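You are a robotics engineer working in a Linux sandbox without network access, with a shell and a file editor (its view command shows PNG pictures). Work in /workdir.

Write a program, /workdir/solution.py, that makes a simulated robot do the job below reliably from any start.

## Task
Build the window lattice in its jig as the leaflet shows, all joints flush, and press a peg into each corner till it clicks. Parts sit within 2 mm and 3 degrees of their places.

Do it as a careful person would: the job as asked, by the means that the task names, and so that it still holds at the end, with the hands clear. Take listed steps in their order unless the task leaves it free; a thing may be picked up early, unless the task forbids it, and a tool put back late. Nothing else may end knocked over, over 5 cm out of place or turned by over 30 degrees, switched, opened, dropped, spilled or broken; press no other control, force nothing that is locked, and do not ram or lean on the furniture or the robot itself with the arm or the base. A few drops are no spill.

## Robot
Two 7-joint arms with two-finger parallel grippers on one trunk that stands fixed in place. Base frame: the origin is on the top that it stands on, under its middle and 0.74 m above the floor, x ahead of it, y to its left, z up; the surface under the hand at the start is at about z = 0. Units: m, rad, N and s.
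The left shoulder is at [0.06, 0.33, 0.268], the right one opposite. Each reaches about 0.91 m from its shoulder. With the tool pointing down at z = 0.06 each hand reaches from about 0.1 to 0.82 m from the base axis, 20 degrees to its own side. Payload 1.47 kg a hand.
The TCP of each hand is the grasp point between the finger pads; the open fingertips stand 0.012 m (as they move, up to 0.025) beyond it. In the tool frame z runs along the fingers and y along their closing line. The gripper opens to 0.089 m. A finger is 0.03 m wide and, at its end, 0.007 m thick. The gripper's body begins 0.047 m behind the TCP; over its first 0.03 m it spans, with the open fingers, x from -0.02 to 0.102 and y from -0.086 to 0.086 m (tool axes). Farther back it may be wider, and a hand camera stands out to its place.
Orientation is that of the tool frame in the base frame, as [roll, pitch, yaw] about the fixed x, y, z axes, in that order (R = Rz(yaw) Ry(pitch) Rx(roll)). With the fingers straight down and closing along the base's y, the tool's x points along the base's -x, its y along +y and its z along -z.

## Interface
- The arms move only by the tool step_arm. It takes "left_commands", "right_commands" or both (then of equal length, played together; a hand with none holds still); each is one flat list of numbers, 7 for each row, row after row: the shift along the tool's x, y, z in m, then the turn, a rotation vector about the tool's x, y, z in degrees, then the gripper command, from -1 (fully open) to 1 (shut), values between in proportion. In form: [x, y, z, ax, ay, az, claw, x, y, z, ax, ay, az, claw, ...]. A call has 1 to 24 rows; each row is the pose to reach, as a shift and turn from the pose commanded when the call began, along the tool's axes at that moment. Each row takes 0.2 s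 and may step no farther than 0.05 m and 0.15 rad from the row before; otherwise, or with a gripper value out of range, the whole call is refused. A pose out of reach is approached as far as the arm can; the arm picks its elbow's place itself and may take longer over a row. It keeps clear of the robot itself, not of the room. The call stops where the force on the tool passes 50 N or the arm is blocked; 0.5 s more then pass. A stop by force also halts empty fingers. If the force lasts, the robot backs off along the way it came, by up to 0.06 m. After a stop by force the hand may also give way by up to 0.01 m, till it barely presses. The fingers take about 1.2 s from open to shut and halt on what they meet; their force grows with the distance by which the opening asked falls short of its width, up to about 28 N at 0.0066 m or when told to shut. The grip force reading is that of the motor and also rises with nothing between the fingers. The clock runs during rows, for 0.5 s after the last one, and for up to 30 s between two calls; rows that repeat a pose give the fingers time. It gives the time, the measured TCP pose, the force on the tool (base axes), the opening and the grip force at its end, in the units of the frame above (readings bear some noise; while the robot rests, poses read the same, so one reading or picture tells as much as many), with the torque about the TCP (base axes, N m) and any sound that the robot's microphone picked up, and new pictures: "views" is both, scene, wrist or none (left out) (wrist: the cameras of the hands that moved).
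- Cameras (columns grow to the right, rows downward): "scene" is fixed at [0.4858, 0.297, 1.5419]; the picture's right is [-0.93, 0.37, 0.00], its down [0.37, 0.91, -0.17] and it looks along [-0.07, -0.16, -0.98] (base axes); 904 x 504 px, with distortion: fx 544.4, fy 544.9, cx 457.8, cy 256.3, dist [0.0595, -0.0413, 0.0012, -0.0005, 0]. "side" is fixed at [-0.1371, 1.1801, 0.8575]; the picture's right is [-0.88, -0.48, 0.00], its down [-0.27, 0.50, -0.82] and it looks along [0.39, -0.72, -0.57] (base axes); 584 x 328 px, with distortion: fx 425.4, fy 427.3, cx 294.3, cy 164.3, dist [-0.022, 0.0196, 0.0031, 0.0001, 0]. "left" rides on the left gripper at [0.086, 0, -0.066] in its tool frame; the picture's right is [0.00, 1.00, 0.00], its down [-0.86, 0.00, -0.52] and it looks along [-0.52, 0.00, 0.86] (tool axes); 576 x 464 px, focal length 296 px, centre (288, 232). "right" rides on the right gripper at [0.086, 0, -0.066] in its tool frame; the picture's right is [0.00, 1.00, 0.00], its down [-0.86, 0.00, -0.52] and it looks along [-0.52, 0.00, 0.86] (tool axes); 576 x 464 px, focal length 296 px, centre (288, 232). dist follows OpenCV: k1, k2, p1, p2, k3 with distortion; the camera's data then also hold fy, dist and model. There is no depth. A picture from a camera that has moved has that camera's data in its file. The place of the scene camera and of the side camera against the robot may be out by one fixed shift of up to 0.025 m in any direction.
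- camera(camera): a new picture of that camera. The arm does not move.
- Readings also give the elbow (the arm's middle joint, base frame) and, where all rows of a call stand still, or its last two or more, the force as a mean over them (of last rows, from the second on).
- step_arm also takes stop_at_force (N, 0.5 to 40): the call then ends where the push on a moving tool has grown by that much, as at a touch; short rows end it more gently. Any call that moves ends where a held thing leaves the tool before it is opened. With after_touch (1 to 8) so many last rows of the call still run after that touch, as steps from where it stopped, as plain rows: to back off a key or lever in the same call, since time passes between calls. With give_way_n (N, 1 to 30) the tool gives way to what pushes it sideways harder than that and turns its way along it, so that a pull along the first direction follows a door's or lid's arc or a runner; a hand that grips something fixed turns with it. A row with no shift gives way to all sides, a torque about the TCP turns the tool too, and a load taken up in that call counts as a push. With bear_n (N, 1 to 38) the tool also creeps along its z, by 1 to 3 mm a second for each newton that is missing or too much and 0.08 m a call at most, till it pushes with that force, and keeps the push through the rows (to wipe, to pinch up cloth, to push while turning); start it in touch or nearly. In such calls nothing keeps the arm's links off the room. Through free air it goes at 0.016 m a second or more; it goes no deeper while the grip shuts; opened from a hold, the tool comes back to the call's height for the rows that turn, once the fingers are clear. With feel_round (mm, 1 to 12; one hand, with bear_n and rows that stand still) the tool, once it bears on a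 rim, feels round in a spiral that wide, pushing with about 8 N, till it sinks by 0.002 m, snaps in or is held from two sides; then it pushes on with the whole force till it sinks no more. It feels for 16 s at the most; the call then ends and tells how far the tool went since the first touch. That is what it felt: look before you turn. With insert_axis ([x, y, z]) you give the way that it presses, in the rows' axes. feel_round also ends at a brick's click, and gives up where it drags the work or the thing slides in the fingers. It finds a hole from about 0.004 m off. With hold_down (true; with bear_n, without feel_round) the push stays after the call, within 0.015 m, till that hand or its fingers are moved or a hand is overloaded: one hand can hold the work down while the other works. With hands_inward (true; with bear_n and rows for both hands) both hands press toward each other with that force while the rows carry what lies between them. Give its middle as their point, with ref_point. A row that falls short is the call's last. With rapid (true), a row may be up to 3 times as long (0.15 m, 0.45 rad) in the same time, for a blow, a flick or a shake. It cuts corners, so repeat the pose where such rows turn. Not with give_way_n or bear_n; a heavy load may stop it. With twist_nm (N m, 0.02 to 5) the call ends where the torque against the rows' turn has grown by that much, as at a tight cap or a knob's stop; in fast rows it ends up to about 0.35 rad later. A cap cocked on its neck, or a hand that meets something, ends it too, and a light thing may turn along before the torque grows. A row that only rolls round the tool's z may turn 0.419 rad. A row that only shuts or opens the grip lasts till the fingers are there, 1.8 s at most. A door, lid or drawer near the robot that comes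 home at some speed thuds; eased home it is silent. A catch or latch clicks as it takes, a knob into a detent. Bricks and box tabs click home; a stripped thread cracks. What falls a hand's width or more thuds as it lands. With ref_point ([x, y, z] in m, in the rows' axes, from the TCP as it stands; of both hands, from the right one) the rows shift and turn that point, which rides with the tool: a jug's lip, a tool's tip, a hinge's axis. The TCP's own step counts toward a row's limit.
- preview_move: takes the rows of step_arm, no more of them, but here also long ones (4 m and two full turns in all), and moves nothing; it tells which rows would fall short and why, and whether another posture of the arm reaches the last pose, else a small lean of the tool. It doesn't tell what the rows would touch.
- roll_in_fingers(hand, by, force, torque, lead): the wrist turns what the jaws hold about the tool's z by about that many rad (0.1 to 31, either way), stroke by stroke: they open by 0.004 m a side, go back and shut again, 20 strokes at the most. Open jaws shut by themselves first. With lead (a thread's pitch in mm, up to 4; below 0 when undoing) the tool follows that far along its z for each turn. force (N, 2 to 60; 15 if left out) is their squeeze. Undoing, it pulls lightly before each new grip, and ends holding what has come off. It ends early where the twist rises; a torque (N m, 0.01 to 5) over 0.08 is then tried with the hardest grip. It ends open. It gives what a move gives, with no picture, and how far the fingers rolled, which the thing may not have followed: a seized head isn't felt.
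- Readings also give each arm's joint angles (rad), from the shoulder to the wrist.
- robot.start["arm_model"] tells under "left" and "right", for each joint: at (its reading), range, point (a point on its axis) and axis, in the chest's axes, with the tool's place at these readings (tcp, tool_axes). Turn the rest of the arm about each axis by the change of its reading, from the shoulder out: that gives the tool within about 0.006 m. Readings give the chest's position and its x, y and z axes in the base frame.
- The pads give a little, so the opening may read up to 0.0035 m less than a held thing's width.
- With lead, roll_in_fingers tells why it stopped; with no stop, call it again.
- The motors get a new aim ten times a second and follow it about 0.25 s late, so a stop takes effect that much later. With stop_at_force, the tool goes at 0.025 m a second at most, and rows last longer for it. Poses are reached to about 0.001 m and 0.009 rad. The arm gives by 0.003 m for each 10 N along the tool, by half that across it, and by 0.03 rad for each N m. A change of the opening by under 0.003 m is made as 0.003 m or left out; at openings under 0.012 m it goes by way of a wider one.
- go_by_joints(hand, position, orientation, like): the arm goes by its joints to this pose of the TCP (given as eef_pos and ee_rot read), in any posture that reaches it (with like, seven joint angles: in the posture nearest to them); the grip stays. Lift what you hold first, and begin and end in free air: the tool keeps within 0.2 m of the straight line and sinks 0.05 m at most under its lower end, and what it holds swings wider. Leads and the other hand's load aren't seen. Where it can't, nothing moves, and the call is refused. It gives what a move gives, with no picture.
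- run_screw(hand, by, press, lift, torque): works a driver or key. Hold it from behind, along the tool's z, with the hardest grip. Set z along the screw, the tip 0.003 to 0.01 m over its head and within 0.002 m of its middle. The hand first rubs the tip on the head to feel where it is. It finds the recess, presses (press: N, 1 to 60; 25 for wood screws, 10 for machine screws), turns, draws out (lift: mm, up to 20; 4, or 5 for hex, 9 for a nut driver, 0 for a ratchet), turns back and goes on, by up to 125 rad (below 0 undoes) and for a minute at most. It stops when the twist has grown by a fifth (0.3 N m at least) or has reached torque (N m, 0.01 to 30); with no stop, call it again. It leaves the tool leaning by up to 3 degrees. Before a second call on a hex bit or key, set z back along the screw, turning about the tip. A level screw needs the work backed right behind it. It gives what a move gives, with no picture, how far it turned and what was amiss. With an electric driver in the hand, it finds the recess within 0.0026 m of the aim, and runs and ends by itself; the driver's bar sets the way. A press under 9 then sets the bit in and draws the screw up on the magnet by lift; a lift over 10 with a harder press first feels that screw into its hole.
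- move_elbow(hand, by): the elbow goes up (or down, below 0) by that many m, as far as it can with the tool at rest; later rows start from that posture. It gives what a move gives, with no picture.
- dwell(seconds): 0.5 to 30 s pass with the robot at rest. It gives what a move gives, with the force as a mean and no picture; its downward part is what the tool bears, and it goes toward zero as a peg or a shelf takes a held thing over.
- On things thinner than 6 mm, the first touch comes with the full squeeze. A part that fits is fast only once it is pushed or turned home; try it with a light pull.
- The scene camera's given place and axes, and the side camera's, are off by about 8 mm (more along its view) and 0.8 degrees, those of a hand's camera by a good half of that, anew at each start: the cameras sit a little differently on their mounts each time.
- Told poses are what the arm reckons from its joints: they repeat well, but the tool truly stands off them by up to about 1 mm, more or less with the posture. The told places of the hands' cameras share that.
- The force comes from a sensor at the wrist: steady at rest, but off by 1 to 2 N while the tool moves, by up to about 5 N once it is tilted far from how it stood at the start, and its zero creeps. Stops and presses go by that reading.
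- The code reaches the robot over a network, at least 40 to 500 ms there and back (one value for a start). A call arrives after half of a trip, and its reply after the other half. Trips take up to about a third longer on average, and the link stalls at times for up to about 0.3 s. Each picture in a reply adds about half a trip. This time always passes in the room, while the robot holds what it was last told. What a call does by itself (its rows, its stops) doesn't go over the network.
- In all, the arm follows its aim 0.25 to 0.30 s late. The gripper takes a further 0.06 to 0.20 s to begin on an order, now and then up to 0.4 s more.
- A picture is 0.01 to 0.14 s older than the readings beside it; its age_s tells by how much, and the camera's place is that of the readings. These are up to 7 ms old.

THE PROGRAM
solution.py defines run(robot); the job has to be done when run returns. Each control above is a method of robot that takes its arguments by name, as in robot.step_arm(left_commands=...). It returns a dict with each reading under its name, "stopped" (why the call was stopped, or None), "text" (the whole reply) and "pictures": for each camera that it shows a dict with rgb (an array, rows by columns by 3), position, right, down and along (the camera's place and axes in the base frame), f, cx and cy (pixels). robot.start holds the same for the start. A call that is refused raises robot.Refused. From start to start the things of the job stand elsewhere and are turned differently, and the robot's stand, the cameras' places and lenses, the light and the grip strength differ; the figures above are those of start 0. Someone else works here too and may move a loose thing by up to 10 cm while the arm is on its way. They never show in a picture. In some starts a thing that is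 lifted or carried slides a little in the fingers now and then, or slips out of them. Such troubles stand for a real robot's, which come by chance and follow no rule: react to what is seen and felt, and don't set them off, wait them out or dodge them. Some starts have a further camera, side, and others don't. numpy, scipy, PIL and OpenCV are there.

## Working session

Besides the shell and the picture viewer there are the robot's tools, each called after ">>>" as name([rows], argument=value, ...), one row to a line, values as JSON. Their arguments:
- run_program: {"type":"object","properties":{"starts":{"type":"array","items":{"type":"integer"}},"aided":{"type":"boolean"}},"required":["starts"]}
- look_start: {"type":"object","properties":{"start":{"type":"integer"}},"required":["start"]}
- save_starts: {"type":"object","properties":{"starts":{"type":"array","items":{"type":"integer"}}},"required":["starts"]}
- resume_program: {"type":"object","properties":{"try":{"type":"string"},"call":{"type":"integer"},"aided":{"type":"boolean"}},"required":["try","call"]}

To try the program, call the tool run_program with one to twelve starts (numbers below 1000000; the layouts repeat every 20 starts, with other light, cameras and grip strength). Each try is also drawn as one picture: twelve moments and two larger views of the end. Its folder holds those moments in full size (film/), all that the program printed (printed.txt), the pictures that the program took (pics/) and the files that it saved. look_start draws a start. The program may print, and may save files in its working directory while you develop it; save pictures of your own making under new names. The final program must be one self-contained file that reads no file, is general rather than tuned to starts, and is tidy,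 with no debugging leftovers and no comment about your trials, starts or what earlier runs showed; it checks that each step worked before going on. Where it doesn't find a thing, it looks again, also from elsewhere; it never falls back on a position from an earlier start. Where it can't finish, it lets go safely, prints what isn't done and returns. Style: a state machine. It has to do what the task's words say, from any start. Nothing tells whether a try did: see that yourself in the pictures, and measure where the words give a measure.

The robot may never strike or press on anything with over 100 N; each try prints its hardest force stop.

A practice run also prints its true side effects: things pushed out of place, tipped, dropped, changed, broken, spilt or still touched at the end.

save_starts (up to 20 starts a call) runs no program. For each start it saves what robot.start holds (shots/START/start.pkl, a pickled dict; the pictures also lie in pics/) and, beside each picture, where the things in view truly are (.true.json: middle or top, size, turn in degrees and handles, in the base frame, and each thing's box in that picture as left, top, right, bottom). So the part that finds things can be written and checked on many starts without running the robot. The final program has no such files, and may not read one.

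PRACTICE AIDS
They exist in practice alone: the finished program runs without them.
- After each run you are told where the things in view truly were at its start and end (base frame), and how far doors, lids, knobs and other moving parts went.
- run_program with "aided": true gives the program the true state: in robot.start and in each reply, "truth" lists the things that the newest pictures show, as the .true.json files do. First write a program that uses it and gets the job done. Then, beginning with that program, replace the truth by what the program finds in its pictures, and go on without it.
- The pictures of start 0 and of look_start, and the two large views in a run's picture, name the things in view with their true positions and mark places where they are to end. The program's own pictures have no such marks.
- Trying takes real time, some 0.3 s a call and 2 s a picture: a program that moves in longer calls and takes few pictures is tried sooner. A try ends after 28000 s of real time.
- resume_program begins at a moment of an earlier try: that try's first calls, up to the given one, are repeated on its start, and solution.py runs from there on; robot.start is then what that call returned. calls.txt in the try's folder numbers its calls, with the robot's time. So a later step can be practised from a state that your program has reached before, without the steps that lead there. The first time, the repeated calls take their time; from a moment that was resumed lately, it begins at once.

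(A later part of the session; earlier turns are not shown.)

```bash
cd /workdir && cat build.sh && cat dev/wrap.py && wc -l src/*.py
```

```text
#!/bin/bash
# ./build.sh -> lib only; ./build.sh dev [extra.py] -> solution with wrapper; ./build.sh final
cd /workdir
cat src/*.py > dev/lib.py
case $1 in
dev) cat dev/lib.py $2 dev/wrap.py > solution.py;;
resume) (cat dev/lib.py $4; python3 -c "
import pickle
print('RESUME=',repr([s for s in pickle.load(open('runs/$2/snaps.pkl','rb')) if s[0]==$3][0]))"; cat dev/wrap.py) > solution.py;;
final) grep -v '^ *trace(' dev/lib.py > solution.py;;
esac


# ---- development wrapper
import io as _io, pickle as _pickle, traceback as _tb, sys as _sys
np.set_printoptions(suppress=True,precision=2,linewidth=200)
class _Spy:
    def __init__(s,robot):
        s._r=robot; s.start=robot.start; s.Refused=robot.Refused; s.log=[]; s.n=0; s.views=[]; s.f=open('trace.txt','w'); s.truth=None
    def __getattr__(s,name):
        fn=getattr(s._r,name)
        def call(**kw):
            r=fn(**kw); s.n+=1
            fr=_sys._getframe(1); names=[]
            while fr and len(names)<5: names.append(fr.f_code.co_name); fr=fr.f_back
            who='<'.join(n for n in names if n not in('play','run','_run','_look'))
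            if r.get('truth'): s.truth=r['truth']
            h='left' if 'left_commands' in kw or kw.get('hand')=='left' else 'right'
            if h+'_eef_pos' in r:
                extra=[l for l in r['text'].split('\n') if not l.startswith(('t:','left_','right_','chest')) and 'joints allow' not in l]
                a=angles_of(pose_at((0,0,0),*r[h+'_ee_rot'][::-1])@FINGERS_DOWN)/DEG
                print(s.n,who,h[0],r['t'],np.round(np.array(r[h+'_eef_pos'])*1e3,1).tolist(),np.round(a,1).tolist(),'F',r[h+'_force'],r[h+'_ft_torque'],'w',r[h+'_gripper_width'],r[h+'_finger_force'],'q',np.round(r[h+'_joint angles'],1).tolist(),{k:v for k,v in kw.items() if 'commands' not in k} or '',' '.join(extra).replace('the force on the tool changed by as much as was asked','force').split('; the commanded')[0],file=s.f,flush=True)
            else: print(s.n,who,name,kw.get('camera',''),f'view {len(s.views)}' if name=='camera' else r['text'],file=s.f,flush=True)
            s.who=who
            return r
        return call
_run=run
def _ids(spy,j): return {'robot':spy,'L':j.left,'R':j.right,**{k.name:k for k in KINDS},**{s.name:s for s in State}}
def run(robot):
    spy=_Spy(robot); look=Arm.look
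    def _look(self):
        v=look(self)
        spy.views.append(dict(tag=f'{spy.n} {spy.who}',cam=self.name,pic=dict(rgb=np.uint8(v.rgb)),told=v.told,mount=self.mount,tool=v.tool,opening=v.opening,focal=v.focal,truth=spy.truth,jig=getattr(self,'jig',None),dz=self.height_error,tone=self.table_tone))
        return v
    Arm.look=_look
    global print
    import builtins
    def print(*a,**k):
        builtins.print(*a,**k)
        if 'file' not in k: builtins.print('  >>',*a,file=spy.f,flush=True)
    snaps=[]
    def _trace(*a):
        builtins.print('  ..',*[round(float(x),2) if isinstance(x,(float,np.floating)) else x for x in a],*([f'@{spy.n}'] if a[0]=='STATE' else []),file=spy.f,flush=True)
        if a[0]=='STATE':
            j=_sys._getframe(1).f_locals['self']; b=_io.BytesIO(); pk=_pickle.Pickler(b); ids=_ids(spy,j); pk.persistent_id=lambda o: next((k for k,v in ids.items() if v is o),None)
            pk.dump((j.__dict__,{k:v for k,v in j.left.__dict__.items() if k!='readings'},{k:v for k,v in j.right.__dict__.items() if k!='readings'})); snaps.append((spy.n,a[1],b.getvalue()))
    globals()['trace']=_trace
    try:
        if 'RESUME' in globals():
            spy.n,name,blob=RESUME; j=Job(spy); up=_pickle.Unpickler(_io.BytesIO(blob)); up.persistent_load=_ids(spy,j).get
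            for o,d in zip((j,j.left,j.right),up.load()): o.__dict__.update(d)
            experiment(j) if 'experiment' in globals() else j.run(State[name])
        else: _run(spy)
    finally:
        _pickle.dump(snaps,open('snaps.pkl','wb'))
        _pickle.dump(spy.views,open('log.pkl','wb')); Arm.look=look
   89 src/a_head.py
  114 src/b_kit.py
   78 src/c_view.py
   92 src/d_fit.py
   61 src/d_jig.py
  144 src/d_parts.py
   79 src/d_pegs.py
  168 src/e_arm.py
   56 src/f_grips.py
  403 src/g_job.py
 1284 total
```

```bash
cd /workdir && cat src/g_job.py
```

```text
# ---------------------------------------------------------------- the state machine

CARRY_HEIGHT = 0.062
SETBACKS_PER_PART = 3


class State(Enum):
    FIND_JIG = auto()
    CHOOSE = auto()
    FIND_BAR = auto()
    PICK_BAR = auto()
    CARRY_BAR = auto()
    SEAT_BAR = auto()
    PRESS_BAR = auto()
    FIND_PEG = auto()
    LAY_OUT_PEG = auto()
    PICK_PEG = auto()
    CARRY_PEG = auto()
    SET_PEG = auto()
    PRESS_PEG = auto()
    RECOVER = auto()
    FINISH = auto()


class Job:
    """Each state has a method of its name, which returns the next state."""

    def __init__(self, robot):
        self.robot = robot
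        readings = dict(robot.start)
        self.left, self.right = (Arm(robot, name, readings) for name in ("left", "right"))
        self.arm = self.left
        self.centre = None
        self.bars_to_lay = [(kind, offset) for kind in KINDS for offset in kind.seats]
        self.laid = []
        self.corners_to_peg = list(product(STILE.seats, RAIL.seats))
        self.part = None
        self.views = []
        self.held = None
        self.goal = None
        self.bench = None
        self.laid_out = False
        self.setbacks = 0

    def run(self, state=State.FIND_JIG):
        while state is not None:
            trace("STATE", state.name)
            try:
                state = getattr(self, state.name.lower())()
            except (Setback, self.robot.Refused) as setback:
                print(f"{state.name}: {setback}")
                self.setbacks += 1
                state = {State.RECOVER: State.FINISH, State.FINISH: None}.get(state, State.RECOVER)

    @property
    def kind(self):
        return self.bars_to_lay[0][0]

    @property
    def corner(self):
        y, x = self.corners_to_peg[0]
        return np.array([x, y, LATTICE_TOP])

    def lookout(self, aside=0.33):
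        """A high pose from which the arm's camera looks down, that far to its side of the jig."""
        side = self.arm.side
        return eye_at((0.35, self.centre[1] + side * aside, 0.45), side * 90 * DEG, 22 * DEG)

    def survey(self, aside):
        self.arm.asked_opening = FULL_OPENING
        self.arm.travel(self.lookout(aside))
        self.arm.raise_elbow()
        return self.arm.look()

    def use(self, arm):
        if arm is not self.arm:
            self.arm.travel(self.lookout())
            self.arm = arm

    def look_closely(self, target, height, yaws):
        """Two views of the target from that height, apart along the first yaw that is in reach."""
        arm = self.arm
        arm.asked_opening = FULL_OPENING
        toward_room = unit((np.r_[self.centre[0] + 0.03, target[1:]] - target))
        for retreat, yaw in product((0, 0.04, 0.08), yaws):
            above = pose_at(target * (1, 1, 0) + retreat * toward_room, yaw)
            first, second = (eye_at(apply(above, (height * out, 0, height)), yaw, tilt * DEG)
                             for out, tilt in ((0.18, 33), (-0.22, 15)))
            if arm.can_reach(*arm.route(first), second):
                arm.move(*arm.route(first))
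                self.views = [arm.look()]
                arm.move(second)
                self.views.append(arm.look())
                return True
        return False

    def find_jig(self):
        rough = spot_jig([View(picture) for picture in self.robot.start["pictures"].values()])
        self.centre = rough[:3, 3]
        for arm in (self.right, self.left):
            self.use(arm)
            arm.table_tone = table_tone(self.survey(0.33))
            views = []
            for yaw, tilt, aside in ((0, 20, 0.05), (90, 20, 0), (180, 15, 0.09), (180, 15, -0.09)):
                yaw, tilt = arm.side * yaw * DEG, tilt * DEG
                arm.travel(eye_at(apply(pose_at(self.centre, yaw), (-0.05, arm.side * aside, 0.3)), yaw, tilt))
                views.append(arm.look())
            result = calibrate(views)
            if result is None:
                raise Setback("the jig wasn't made out")
            arm.mount, arm.jig = result
            self.centre = arm.jig[:3, 3]
            trace("jig", arm.jig[:3, 3] / MM, angles_of(arm.jig) / DEG, "mount", step_of(arm.mount) / MM)
            arm.asked_opening = 0
            arm.move(arm.jig @ tool_at((0, 0, PLATE_TOP + FINGER_REACH + 0.01), np.pi))
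            if not arm.feel(-0.02 * Z, 4):
                raise Setback("the jig's plate wasn't felt")
            error = arm.pose[2, 3] - PLATE_TOP - FINGER_REACH
            trace("height error", error / MM)
            arm.height_error += error
            arm.aim = shifted(arm.aim, -error * Z)
        return State.CHOOSE

    def choose(self):
        if self.bars_to_lay:
            self.use(self.right if self.kind.upper else self.left)
            return State.FIND_BAR
        if self.corners_to_peg:
            self.use(self.left)
            return State.FIND_PEG
        return State.FINISH

    # bars

    def is_built_in(self, pose):
        """Whether a bar seen at that pose is one that was laid, or one of the jig's combs."""
        pose = inv(self.arm.jig) @ pose
        fixed = [kind.seat(offset) for kind, offset in self.laid] + [RAIL.seat(s * 0.138) for s in (1, -1)]
        return any(same_bar(pose, other) for other in fixed) and pose[2, 3] < LATTICE_TOP

    def find_bar(self):
        arm, kind = self.arm, self.kind
        lookouts = (0.08, 0.33, 0.48) if self.setbacks else (0.33, 0.48, 0.08)
        for least, aside in product((0.7, 0.4), lookouts):
            view = self.survey(aside)
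            bars = [make_out_bar([view], kind, stripe, view.eye) for stripe in stripes(view, kind)
                    if in_the_open(apply(stripe, [-0.06 * X, 0.06 * X]), arm.jig).all()]
            trace("survey", *(f"{bar.pose[:3, 3] / MM} {bar.mark:.2f}/{bar.kind.turns}" for bar in bars))
            bars = [bar for bar in bars if bar.mark > least and not self.is_built_in(bar.pose)]
            for bar in sorted(bars, key=lambda bar: abs(bar.pose[1, 3] - self.centre[1])):
                yaw = wrap(angles_of(bar.pose)[0] + 90 * DEG, arm.side * 90 * DEG, np.pi)
                if self.look_closely(bar.pose[:3, 3], 0.275, (yaw, yaw + np.pi)):
                    self.part = make_out_bar(self.views, kind, bar.pose, view.eye)
                    trace("fine", self.part.pose[:3, 3] / MM, angles_of(self.part.pose) / DEG, self.part.mark, self.part.kind.turns)
                    if self.part.mark > 0.6 and not self.is_built_in(self.part.pose):
                        return State.PICK_BAR
        raise Setback(f"no {kind.name} was found")

    def pick_bar(self):
        arm, kind = self.arm, self.part.kind
        width = 2 * kind.half_size[1]
        for grip, bar in bar_grips(arm, self.part):
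            above, near = (grip @ pose_at(-distance * Z) for distance in (0.09, 0.025))
            if arm.can_reach(*arm.route(above), grip):
                break
        else:
            raise Setback(f"the {kind.name} is out of reach")
        arm.asked_opening = width + 9 * MM + 0.015 * norm((bar - self.part.pose)[:3, 2])
        arm.move(*arm.route(above))
        if arm.feel(0.065 * grip[:3, 2], 4):
            raise Setback(f"something is in the way above the {kind.name}")
        check = fit([arm.look()], kind.outline, self.part.pose, FLAT / 3, (6, 4, 3, 2))
        trace("check", step_of(inv(self.part.pose) @ check.pose) / MM, check.support)
        if check.support < 0.5:
            raise Setback(f"the {kind.name} is no longer where it was")
        arm.settle(near)
        if arm.feel(0.025 * grip[:3, 2], 4):
            if gap(arm.pose, grip)[0] > kind.grip_depth - 8 * MM:
                raise Setback(f"the fingers met something beside the {kind.name}")
            arm.move(arm.aim @ pose_at(-1.5 * MM * Z))
        arm.grip(0)
        self.held = inv(arm.pose) @ bar
        self.check_grip(width)
        return State.CARRY_BAR

    def check_grip(self, width):
        if abs(self.arm.opening - width) > 3.5 * MM:
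            raise Setback("the fingers don't hold the part")

    def carry_bar(self):
        arm, tool = self.arm, inv(self.held)
        seats = [self.kind.seat(self.bars_to_lay[0][1]) @ pose_at(yaw=turn) for turn in (0, np.pi)]
        self.goal = min(seats, key=lambda seat: gap(arm.aim, arm.jig @ seat @ tool)[1]
                        + 0.3 * arm.twist(arm.jig @ seat @ tool) ** 2)
        lifted = shifted(arm.aim @ self.held, 0.02 * Z)
        height = max(lifted[2, 3], CARRY_HEIGHT)
        seat = at_height(arm.jig @ self.goal, height)
        yaw, aside = angles_of(lifted)[0], lifted[1, 3] - self.centre[1]
        abreast, beside = (self.centre + (0, y, height) for y in (aside, np.clip(aside, -0.28, 0.28)))
        way = [at_height(lifted, height), pose_at(abreast, *angles_of(lifted)), pose_at(beside, yaw),
               pose_at(beside, angles_of(seat)[0]), shifted(seat, (beside - seat[:3, 3]) * Y), seat]
        arm.move(*(bar @ tool for bar in way), speed=0.1, spin=0.6)
        self.check_grip(2 * self.kind.half_width)
        return State.SEAT_BAR

    def seat_bar(self):
        arm, kind = self.arm, self.kind
        view = arm.look()
        bar = fit_held_bar(view, kind, view.tool @ self.held)
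        jig = refit_jig(view, arm.jig, self.laid, [(kind, bar.pose)])
        trace("held", step_of(inv(view.tool @ self.held) @ bar.pose) / MM, bar.support, "jig", step_of(inv(arm.jig @ self.goal) @ jig.pose @ self.goal) / MM, jig.support)
        self.held = inv(view.tool) @ bar.pose
        seated = (jig.pose if jig.support > 0.6 else arm.jig) @ self.goal @ inv(self.held)
        rise = (LATTICE_TOP if kind.upper else COMB_TOP) - PLATE_TOP + 5 * MM
        arm.move(at_height(seated, arm.aim[2, 3]), shifted(seated, rise * Z), speed=0.05)
        arm.settle(shifted(seated, rise * Z))
        arm.feel(-(rise + 3 * MM) * Z, 8)
        trace("proud", step_of(inv(seated) @ arm.pose) / MM)
        if arm.pose[2, 3] - seated[2, 3] > 5.5 * MM:
            arm.play([arm.aim] * 2, bear_n=10, feel_round=6)
            trace("felt", step_of(inv(seated) @ arm.pose) / MM)
        self.let_go()
        return State.PRESS_BAR

    def let_go(self):
        self.arm.grip(self.arm.opening + 7 * MM)
        self.arm.trust_reading(1)
        self.held = None

    def press_bar(self):
        arm = self.arm
        flush = LATTICE_TOP + FINGER_REACH
        arm.rise(flush + 0.02)
        arm.asked_opening = 0
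        for along in (0.082, -0.082):
            above = at_height(arm.jig @ self.goal @ tool_at(along * X), flush + 0.025)
            arm.move(at_height(arm.aim, above[2, 3]), above)
            arm.feel(-0.035 * Z, 15)
            if MM < arm.pose[2, 3] - flush < 9 * MM:
                arm.feel(-0.025 * Z, 38)
            trace("pressed", (arm.pose[2, 3] - flush) / MM)
            if not -2 * MM < arm.pose[2, 3] - flush < MM:
                raise Setback(f"the {self.kind.name} isn't flush")
        self.laid.append(self.bars_to_lay.pop(0))
        self.setbacks = 0
        return State.CHOOSE

    # pegs

    def examine_peg(self, spot, eye):
        """Looks closely at a spot. Returns whether a peg is there."""
        if not self.look_closely(spot, 0.19, np.array([90, 45, 135, 10, 180, 270]) * DEG):
            return False
        self.part = make_out_peg(self.views, spot, eye)
        trace("peg", self.part.pose[:3, 3] / MM, angles_of(self.part.pose) / DEG, self.part.mark)
        return self.part.mark > 0.7

    def choose_bench(self, view):
        """A bare place beside the jig with room for the slanted hand; the peg's tip faces the jig."""
        places = [pose_at(self.centre + (x, y, HEAD_RADIUS), -90 * DEG)
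                  for x in (0.03, 0, 0.06, -0.03, 0.09, -0.06) for y in (0.23, 0.2, 0.26)]
        floor = level_grid((-0.13, -0.05), (0.04, 0.05), -HEAD_RADIUS, 4 * MM).reshape(-1, 3)
        self.bench = min(places, key=lambda place: round(clutter([view], apply(place, floor)), 2))

    def find_peg(self):
        if self.laid_out:
            self.laid_out = False
            if self.examine_peg(self.bench[:3, 3], self.bench[:3, 3] + Z):
                return State.PICK_PEG if gap(self.part.pose, self.bench)[1] < 30 * DEG else State.LAY_OUT_PEG
        for least, aside in product((0.82, 0.6), (0.33, 0.48)):
            view = self.survey(aside)
            self.choose_bench(view)
            pegs = [make_out_peg([view], spot, view.eye) for spot in dark_spots(view)
                    if spot[0] > 0 and in_the_open(spot, self.arm.jig)
                    and abs(spot - self.centre)[:2].max() > JIG_HALF[1]]
            pegs.sort(key=lambda peg: -peg.mark)
            trace("survey", *(f"{peg.pose[:3, 3] / MM} {peg.mark:.2f}" for peg in pegs[:6]))
            for peg in pegs[:5]:
                if peg.mark > least and self.examine_peg(peg.pose[:3, 3], view.eye):
                    return State.PICK_PEG if self.part.pose[2, 0] < -0.9 else State.LAY_OUT_PEG
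        raise Setback("no peg was found")

    def take_peg(self, grip, width):
        """Closes the fingers on the peg, if it is still there. Returns False if it is out of reach."""
        arm = self.arm
        above = shifted(grip, 0.045 * Z)
        if not arm.can_reach(*arm.route(above), grip):
            return False
        arm.asked_opening = width + 8 * MM
        arm.move(*arm.route(above))
        view = arm.look()
        check = fit([view], peg_outline, self.part.pose, leeway(1, (0.1, 0.5, 2)), (6, 4, 3, 2))
        trace("check", step_of(inv(self.part.pose) @ check.pose) / MM, check.support, peg_mark(view, check.pose))
        if peg_mark(view, check.pose) < 0.4:
            raise Setback("the peg is no longer where it was")
        arm.settle(above)
        if arm.feel(-0.045 * Z, 4):
            if arm.pose[2, 3] - grip[2, 3] > 3 * MM:
                raise Setback("the fingers met something beside the peg")
            arm.move(shifted(arm.aim, 1.2 * MM * Z))
        arm.grip(0)
        self.held = inv(arm.pose) @ self.part.pose
        self.held[1, 3] *= width > 2 * HEAD_RADIUS
        self.check_grip(width)
        return True

    def lay_out_peg(self):
        arm = self.arm
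        if not any(self.take_peg(*grip) for grip in peg_grips(arm, self.part.pose, self.views)):
            raise Setback("the peg is out of reach")
        turn = angles_of(self.bench)[0] - angles_of(self.part.pose)[0]
        down = shifted(pose_at(yaw=turn) @ shifted(arm.aim, -self.part.pose[:3, 3]), self.bench[:3, 3])
        arm.move(shifted(arm.aim, 0.05 * Z), shifted(down, 0.05 * Z), shifted(down, 0.012 * Z), speed=0.12)
        arm.feel(-0.016 * Z, 3)
        self.let_go()
        self.laid_out = True
        return State.FIND_PEG

    def pick_peg(self):
        peg = self.part.pose
        if peg[2, 0] < -0.9:
            grips = [tool_at(peg[:3, 3] + (FINGER_REACH - 4 * MM) * Z, yaw * DEG) for yaw in (90, 180, 135, 45)]
        else:
            grips = [pose_at((*peg[:2, 3], 0), angles_of(peg)[0] + np.pi) @ low_grip(PEG_TILT)]
        if not any(self.take_peg(grip, 2 * HEAD_RADIUS) for grip in grips):
            raise Setback("the peg is out of reach")
        return State.CARRY_PEG

    def peg_upright(self, tip, yaw):
        """The tool pose that holds the peg tip down, with its tip at that place."""
        axis = self.held[:3, 0]
        tool = tool_at((0, 0, 0), yaw, -np.arctan2(axis[0], axis[2]))
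        return shifted(tool, tip - apply(tool @ self.held, PEG_TIP * X))

    def carry_peg(self):
        arm = self.arm
        hole = apply(arm.jig, self.corner)
        lifted = shifted(arm.aim, 0.06 * Z)
        for yaw in (90, 45, 20) if self.corner[0] > 0 else (135, 90, 180):
            over = self.peg_upright(hole + 0.02 * Z, yaw * DEG)
            upright = at_height(self.peg_upright(self.part.pose[:3, 3], yaw * DEG), over[2, 3])
            if arm.can_reach(lifted, upright, over, shifted(over, -0.03 * Z)):
                arm.move(lifted, upright, over, speed=0.12)
                self.check_grip(2 * HEAD_RADIUS)
                return State.SET_PEG
        raise Setback("the corner is out of reach")

    def set_peg(self):
        arm = self.arm
        view = arm.look()
        peg = fit([view], peg_outline, view.tool @ self.held, leeway((2, 0.5, 0.3), (0.1, 0.5, 0.5)), (8, 5, 3, 2))
        jig = refit_jig(view, arm.jig, self.laid)
        trace("held", step_of(inv(view.tool @ self.held) @ peg.pose) / MM, peg.support, "jig", (apply(jig.pose, self.corner) - apply(arm.jig, self.corner)) / MM, jig.support)
        self.held = inv(view.tool) @ peg.pose
        entry = self.peg_upright(apply(jig.pose, self.corner), yaw_of(arm.aim))
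        for offset in ((0, 0), (2, 0), (-2, 0), (0, 2), (0, -2), (4, 0), (-4, 0)):
            above = shifted(entry, apply(pose_at(yaw=yaw_of(entry)), (*offset, 4)) * MM)
            arm.move(at_height(arm.aim, above[2, 3]), above, speed=0.05)
            arm.settle(above)
            arm.feel(-0.015 * Z, 4)
            depth = entry[2, 3] - arm.pose[2, 3]
            trace("depth", offset, depth / MM)
            if depth > 6 * MM:
                self.let_go()
                arm.look()
                return State.PRESS_PEG
        raise Setback("the peg doesn't find its hole")

    def press_peg(self):
        arm = self.arm
        home = apply(arm.jig, self.corner + (PEG_SHOULDER - PEG_CROWN + FINGER_REACH) * Z)
        above = tool_at(home + 0.025 * Z, yaw_of(arm.aim))
        arm.move(at_height(arm.aim, above[2, 3]), speed=0.08)
        arm.asked_opening, arm.heard = 0, ""
        arm.move(above)
        for force in (20, 40):
            arm.feel((home[2] - 0.016 - arm.aim[2, 3]) * Z, force)
            trace("pressed", (arm.pose[2, 3] - home[2]) / MM, "click" in arm.heard)
            if "click" in arm.heard:
                self.corners_to_peg.pop(0)
                self.setbacks = 0
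                return State.CHOOSE
        raise Setback("the peg didn't click")

    def recover(self):
        arm = self.arm
        arm.look()
        if self.held is not None:
            if arm.opening > 5 * MM:
                arm.feel(-0.06 * Z, 3)
            self.let_go()
        arm.rise(TRAVEL_HEIGHT)
        arm.look()
        return State.CHOOSE if self.setbacks < SETBACKS_PER_PART and self.left.jig is not None else State.FINISH

    def finish(self):
        self.survey(0.05)
        self.arm.travel(self.lookout())
        print("left to lay:", len(self.bars_to_lay), "to peg:", len(self.corners_to_peg))


def run(robot):
    Job(robot).run()
```

```bash
cd /workdir && cat src/a_head.py src/b_kit.py src/c_view.py src/d_fit.py src/d_jig.py
```

```text
"""Builds the window lattice in its jig and pegs its corners.

The left hand lays the stiles and lower bars and sets the pegs, the right hand lays the
rails and cross bars. Everything is located with the hand cameras, by fitting the edges
of the kit's parts to the pictures. Lengths are in m, angles in rad, poses are 4 x 4.
"""
from dataclasses import dataclass, replace
from enum import Enum, auto
from functools import cached_property
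from itertools import product

import cv2
import numpy as np
from numpy.linalg import inv, norm
from scipy.optimize import least_squares
from scipy.spatial.transform import Rotation

MM = 0.001
DEG = np.pi / 180
X, Y, Z = np.eye(3)

# ---------------------------------------------------------------------------- poses

FINGERS_DOWN = np.diag([-1.0, 1.0, -1.0, 1.0])


def pose_at(position=(0, 0, 0), yaw=0.0, pitch=0.0, roll=0.0):
    pose = np.eye(4)
    pose[:3, :3] = Rotation.from_euler("ZYX", [yaw, pitch, roll]).as_matrix()
    pose[:3, 3] = position
    return pose


def tool_at(position, yaw=0.0, tilt=0.0, roll=0.0):
    """A tool pose. At yaw 0 the camera is on the robot's side; a positive tilt raises it."""
    return pose_at(position, yaw, tilt, roll) @ FINGERS_DOWN


def angles_of(pose):
    """Yaw, pitch and roll, as pose_at takes them."""
    return np.array([np.arctan2(pose[1, 0], pose[0, 0]),
                     -np.arcsin(np.clip(pose[2, 0], -1, 1)),
                     np.arctan2(pose[2, 1], pose[2, 2])])


def yaw_of(tool):
    return angles_of(tool @ FINGERS_DOWN)[0]


def nudge(step):
    """The pose made of a shift, step[:3], and a rotation vector, step[3:]."""
    pose = np.eye(4)
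    pose[:3, :3] = cv2.Rodrigues(np.array(step[3:6], float))[0]
    pose[:3, 3] = step[:3]
    return pose


def step_of(pose):
    """The inverse of nudge."""
    return np.r_[pose[:3, 3], Rotation.from_matrix(pose[:3, :3]).as_rotvec()]


def shifted(pose, shift):
    moved = pose.copy()
    moved[:3, 3] += shift
    return moved


def at_height(pose, z):
    return shifted(pose, (z - pose[2, 3]) * Z)


def apply(pose, points):
    return np.asarray(points) @ pose[:3, :3].T + pose[:3, 3]


def gap(a, b):
    """The distance and the angle between two poses."""
    step = step_of(inv(a) @ b)
    return norm(step[:3]), norm(step[3:])


def wrap(angle, near=0.0, period=2 * np.pi):
    return (angle - near + period / 2) % period - period / 2 + near


def unit(vectors):
    return vectors / (norm(vectors, axis=-1, keepdims=True) + 1e-12)


# -------------------------------------------------------------------------- the kit
# An outline is an array of edge samples: point, direction, and the way into the face.
# That way rises at the foot of a chamfer.


def edge(start, end, inward, spacing=5 * MM):
    start, end = np.array(start), np.array(end)
    count = max(3, round(norm(end - start) / spacing))
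    return [(p, unit(end - start), inward) for p in np.linspace(start, end, count + 2)[1:-1]]


def rim(centre, radius, count=12):
    """The edge of a hole in a level face."""
    spokes = [np.array([np.cos(a), np.sin(a), 0]) for a in np.arange(count) * 2 * np.pi / count]
    return [(centre + radius * spoke, np.cross(Z, spoke), spoke) for spoke in spokes]


def placed(pose, outline):
    moved = outline @ pose[:3, :3].T
    moved[:, 0] += pose[:3, 3]
    return moved


def lands(half_length, slots):
    """The stretches between slots that are given as (middle, half width)."""
    cuts = [-half_length, *(c + s * w for c, w in sorted(slots) for s in (-1, 1)), half_length]
    return list(zip(cuts[::2], cuts[1::2]))


BAR_HEIGHT = 22 * MM
CHAMFER = 1.2 * MM
PLAY = 0.25 * MM
HOLE_RADIUS = 4.15 * MM
PLATE_TOP, COMB_TOP = 12 * MM, 20 * MM
LATTICE_TOP = PLATE_TOP + BAR_HEIGHT
JIG_HALF = np.array([147, 141.4]) * MM


@dataclass(frozen=True)
class Kind:
    """A kind of bar. Its frame lies in its middle, with x along it and z up.

    A bar that has toppled is the same kind with `turns` quarter turns about x.
    """

    name: str
    half_length: float
    half_width: float
    seats: tuple
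    upper: bool
    colour: str
    grip_depth: float = 17 * MM
    turns: int = 0

    @property
    def half_size(self):
        section = self.half_width, BAR_HEIGHT / 2
        return np.array([self.half_length, *(section[::-1] if self.turns % 2 else section)])

    @property
    def notches(self):
        return [(c, k.half_width + PLAY) for k in KINDS if k.upper != self.upper for c in k.seats]

    def seat(self, offset):
        """The bar's pose in the jig's frame."""
        z = PLATE_TOP + BAR_HEIGHT / 2
        return pose_at((offset, 0, z), 90 * DEG) if self.upper else pose_at((0, offset, z))

    @cached_property
    def outline(self):
        """The edges of the face that is on top."""
        length, width, top = self.half_size
        opens = np.round(apply(pose_at(roll=self.turns * 90 * DEG), -Z if self.upper else Z))
        edges = []
        for s in (1, -1):
            edges += edge((s * length, -width, top), (s * length, width, top), -s * X, 2 * MM)
            for start, end in lands(length, self.notches if opens[2] == 1 or opens[1] == s else []):
                edges += edge((start, s * width, top), (end, s * width, top), -s * Y)
            for x in (middle + s * half for middle, half in self.notches):
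                if opens[2] == 1:
                    edges += edge((x, -width, top - CHAMFER), (x, width, top - CHAMFER), s * X + Z, 4 * MM)
                elif opens[1]:
                    edges += edge((x, 0, top), (x, opens[1] * width, top), s * X)
        if self is RAIL:
            edges += [e for x in STILE.seats for e in rim((x, 0, top), HOLE_RADIUS)]
        return np.array(edges)


STILE = Kind("stile", 138 * MM, 11 * MM, (-0.110, 0.110), False, "red")
LOWER = Kind("lower bar", 138 * MM, 6 * MM, (-0.054, 0.0, 0.054), False, "pale")
RAIL = Kind("rail", 136 * MM, 11 * MM, (0.112, -0.112), True, "red", 12 * MM)
CROSS = Kind("cross bar", 136 * MM, 6 * MM, (0.066, -0.066, 0.022, -0.022), True, "yellow")
KINDS = (STILE, LOWER, RAIL, CROSS)


def jig_outline():
    pockets = [(c, w - PLAY / 2) for c, w in RAIL.notches]
    back, front, z = STILE.half_length + PLAY, 127 * MM, COMB_TOP - CHAMFER
    edges = []
    for s in (1, -1):
        for start, end in lands(JIG_HALF[1], pockets):
            edges += edge((s * front, start, z), (s * front, end, z), s * X + Z)
        for c, w in pockets:
            edges += edge((s * back, c - w, z), (s * back, c + w, z), s * X + Z)
            for t in (1, -1):
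                edges += edge((s * back, c + t * w, z), (s * front, c + t * w, z), t * Y + Z)
        y = s * JIG_HALF[1]
        edges += edge((-0.115, y, PLATE_TOP), (0.115, y, PLATE_TOP), -s * Y, 10 * MM)
    return np.array(edges)


JIG_OUTLINE = jig_outline()


# ------------------------------------------------------------------------- pictures

FINGER_REACH = 25 * MM
FULL_OPENING = 89 * MM
CAMERA_PLACE = np.array([0.086, 0.0, -0.066])


def eye_at(eye, yaw, tilt):
    """The tool pose that brings the camera to that place."""
    tool = tool_at((0, 0, 0), yaw, tilt)
    return shifted(tool, eye - apply(tool, CAMERA_PLACE))


class View:
    """A picture with its camera; `told` is the camera's pose before its mount is corrected."""

    def __init__(self, picture, tool=None, opening=None, mount=np.eye(4), table_tone=0):
        self.rgb = np.asarray(picture["rgb"], np.float32)
        self.focal = picture["f"]
        self.centre = np.array([picture["cx"], picture["cy"]]) - 0.5
        self.tool, self.opening, self.table_tone = tool, opening, table_tone
        self.told = np.eye(4)
        self.told[:3] = np.transpose([picture[k] for k in ("right", "down", "along", "position")])
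        if tool is not None:
            self.told[:3, 3] = apply(tool, CAMERA_PLACE)
        self.pose = self.told @ mount

    @property
    def eye(self):
        return self.pose[:3, 3]

    def project(self, points, pose=None):
        pose = self.pose if pose is None else pose
        local = (points - pose[:3, 3]) @ pose[:3, :3]
        return local[..., :2] / np.maximum(local[..., 2:], MM) * self.focal + self.centre

    def on_plane(self, pixels, z):
        flat = (np.asarray(pixels) - self.centre) / self.focal
        rays = flat @ self.pose[:3, :2].T + self.pose[:3, 2]
        return self.eye + rays * (z - self.eye[2]) / rays[..., 2:]

    @cached_property
    def clear(self):
        """1 where the hand's own fingers don't hide the scene."""
        mask = np.zeros(self.rgb.shape[:2], np.float32)
        mask[2:-2, 2:-2] = 1
        if self.tool is None:
            return mask
        half = self.opening / 2
        tip = FINGER_REACH - 13 * MM * (self.opening / FULL_OPENING) ** 3
        # Sections of a finger: distance from its tip, its inner face and its outer face.
        sections = np.array([[-1, -0.5, 8], [19, -0.5, 8], [20, -0.5, 14], [40, -0.5, 15],
                             [50, 0, 22], [100, 5, 72]]) * MM
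        solids = [[(x, side * (half + y), tip - back)
                   for back, *faces in sections[k:k + 2] for x in (-0.017, 0.017) for y in faces]
                  for side, k in product((1, -1), range(len(sections) - 1))]
        body = list(product((-0.02, 0.02), (-0.06, 0.06), (-0.045, -0.08)))
        for corners in solids + [body]:
            cv2.fillConvexPoly(mask, cv2.convexHull(np.int32(self.project(apply(self.tool, corners)))), 0)
        return mask

    @cached_property
    def tones(self):
        """Lightness, redness and yellowness, as logarithms and relative to the table's."""
        red, green, blue = np.log(cv2.GaussianBlur(self.rgb, (0, 0), 0.8) + 6).transpose(2, 0, 1)
        return np.dstack([(red + green) / 2, red - green, green - blue]) - np.float32(self.table_tone)

    def sees(self, points):
        return sample(self.clear, self.project(points)) > 0.99


def sample(image, pixels, method=cv2.INTER_LINEAR):
    """The image's values at fractional pixels; 0 outside it."""
    grid = np.float32(np.clip(pixels, -9, 9999))
    values = cv2.remap(image, grid if grid.ndim == 3 else grid.reshape(1, -1, 2), None, method)
    return values.reshape(grid.shape[:-1] + image.shape[2:])


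# --------------------------------------------------------------------- edge fitting


def find_edges(view, pose, outline, reach):
    """Looks across each sample of an outline, at that pose in the camera's frame, for its edge.

    Returns the pixels found, the outward normals, and which samples were seen and found.
    """
    points, along, inward = placed(pose, outline).transpose(1, 0, 2)
    at, ahead, inside = (view.project(points + MM * d, np.eye(4)) for d in (0, along, inward))
    tangent = unit(ahead - at)
    normal = tangent[:, ::-1] * [1, -1]
    normal *= np.where(np.sum(normal * (inside - at), 1) > 0, -1, 1)[:, None]
    steps = np.arange(-reach - 1.5, reach + 1.6, 0.5)
    line = at[:, None] + steps[:, None] * normal[:, None]
    sight = (inv(pose)[:3, 3] - outline[:, 0]) * outline[:, 2]
    grazed_chamfer = (outline[:, 2, 2] == 1) & (norm(sight[:, :2], axis=1) > sight[:, 2])
    seen = (sample(view.clear, line).min(1) > 0.99) & (points[:, 2] > 0.02) & ~grazed_chamfer
    colours = np.mean([sample(view.rgb, line + k * tangent[:, None], cv2.INTER_CUBIC)
                       for k in (-1, 0, 1)], axis=0)
    face = colours[:, :2].mean(1, keepdims=True)
    # Shade changes the lightness within a face, so a change of hue counts for more.
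    change = colours - face
    change -= 0.5 * unit(face) * np.sum(change * unit(face), 2, keepdims=True)
    distance = norm(change, axis=2) / (norm(face, axis=2) + 60)
    slope = distance[:, 2:] - distance[:, :-2]
    peak = slope[:, 1:-1].argmax(1) + 1
    before, best, after = (slope[np.arange(len(at)), peak + k] for k in (-1, 0, 1))
    offset = steps[peak + 1] + 0.25 * (after - before) / np.maximum(2 * best - before - after, 1e-6)
    found = seen & (best > 0.018) & (best >= np.maximum(before, after))
    return at + np.where(found, offset, 0)[:, None] * normal, normal, seen, found


def solve(views, outline, poses_in_views, spread, reaches):
    """Fits the parameters of poses_in_views, which start at 0 and are known to `spread`.

    `outline` is an array, or a function of the eye's place in the model's frame. Returns the
    parameters and, for each view, which samples were seen and which of them matched.
    """
    spread = np.asarray(spread, float)
    x = np.zeros(len(spread))

    def misses(x):
        return [np.sum((view.project(apply(pose, points), np.eye(4)) - pixels) * normal, 1)
                for view, pose, (points, pixels, normal, _, _)
                in zip(views, poses_in_views(x * spread), matches)]

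    for reach in reaches:
        matches = []
        for view, pose in zip(views, poses_in_views(x * spread)):
            edges = outline(inv(pose)[:3, 3]) if callable(outline) else outline
            matches.append((edges[:, 0], *find_edges(view, pose, edges, reach)))
        found = np.concatenate([m[4] for m in matches])
        miss = np.concatenate(misses(x))[found]
        slopes = np.transpose([(np.concatenate(misses(x + d))[found] - miss) / 0.01
                               for d in 0.01 * np.eye(len(x))])
        step = np.zeros(len(x))
        for scale in np.geomspace(reach, max(0.4, reach / 6), 6):
            weighted = slopes.T / (1 + ((miss + slopes @ step) / scale) ** 2)
            step = -np.linalg.solve(weighted @ slopes + np.eye(len(x)), weighted @ miss + x)
        x += step
    return x * spread, [(m[3], m[4] & (abs(miss) < 1)) for m, miss in zip(matches, misses(x))]


@dataclass
class Fit:
    """A fitted pose, with the outline's samples that were seen and that matched, view after view."""

    pose: np.ndarray
    seen: np.ndarray
    matched: np.ndarray

    def share(self, which):
        which = np.resize(which, len(self.seen))
        return self.matched[which].sum() / max(self.seen[which].sum(), 5)

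    @property
    def support(self):
        return self.matched.sum() / max(self.seen.sum(), 12)


def leeway(shift, turn):
    """How far a pose may be off, from mm and degrees along and about its own axes."""
    return np.r_[np.ones(3) * shift * MM, np.ones(3) * turn * DEG]


def fit(views, outline, pose, spread, reaches=(4, 3, 2, 1.5)):
    starts = [inv(view.pose) @ pose for view in views]
    step, marks = solve(views, outline, lambda x: [s @ nudge(x) for s in starts], spread, reaches)
    return Fit(pose @ nudge(step), *np.hstack(marks))


# ------------------------------------------------------------------ finding the jig


def level_grid(low, high, z, pitch):
    x, y = np.meshgrid(*(np.arange(a, b, pitch) for a, b in zip(low, high)), indexing="ij")
    return np.dstack([x, y, np.full(x.shape, z)])


def spot_jig(views):
    """The rough pose of the jig's green plate, or None."""
    pitch = 3 * MM
    grid = level_grid((0, -0.55), (0.8, 0.55), PLATE_TOP, pitch)
    green = np.zeros(grid.shape[:2], np.float32)
    for view in views:
        redness, seen = sample(view.tones[..., 1], view.project(grid)), view.sees(grid)
        if seen.any():
            green[seen & (redness < np.percentile(redness[seen], 65) - 0.2)] = 1
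    size = int(0.26 / pitch)
    share = cv2.blur(green, (size, size), borderType=cv2.BORDER_CONSTANT)
    if share.max() < 0.7:
        return None
    middle = grid[np.unravel_index(share.argmax(), share.shape)]
    green = cv2.morphologyEx(green, cv2.MORPH_OPEN, np.ones((9, 9))) > 0
    plate = grid[green & (abs(grid - middle).max(2) < 0.17)]
    centre, (along, across), angle = cv2.minAreaRect(np.float32(plate[:, :2] / MM))
    return pose_at((*np.multiply(centre, MM), 0), wrap(angle * DEG, 0, 90 * DEG))


def calibrate(views):
    """The camera's mount and the jig's pose, from views of the jig from several sides."""
    sightings = []
    for view in views:
        rough = spot_jig([view])
        if rough is not None:
            tries = [fit([view], JIG_OUTLINE, rough @ pose_at(shift * X), leeway((10, 10, 5), (0.5, 0.5, 3)),
                         (6, 5, 4, 3, 2)) for shift in (0, -7 * MM, 7 * MM)]
            best = max(tries, key=lambda f: f.support)
            if best.support > 0.6:
                sightings.append((view, inv(view.pose) @ best.pose))
    if len(sightings) < len(views):
        return None
    first = views[0].pose @ sightings[0][1]
    jig = pose_at((*first[:2, 3], 0), angles_of(first)[0])
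    spread = np.r_[leeway(5, 0.5), leeway((20, 20, 0.2), (0.03, 0.03, 3))]

    def poses(x):
        return [inv(view.told @ nudge(x[:6])) @ jig @ nudge(x[6:]) for view in views]

    def misses(x):
        points = JIG_OUTLINE[::10, 0]
        pairs = zip(poses(x * spread), sightings)
        return np.r_[np.ravel([apply(a, points) - apply(b, points) for a, (_, b) in pairs]) / MM, x]

    rough = least_squares(misses, np.zeros(12)).x * spread
    step, marks = solve(views, JIG_OUTLINE, lambda x: poses(rough + x), spread, (3, 2, 1.5))
    if min(Fit(jig, *mark).support for mark in marks) < 0.55:
        return None
    x = rough + step
    return nudge(x[:6]), jig @ nudge(x[6:])
```

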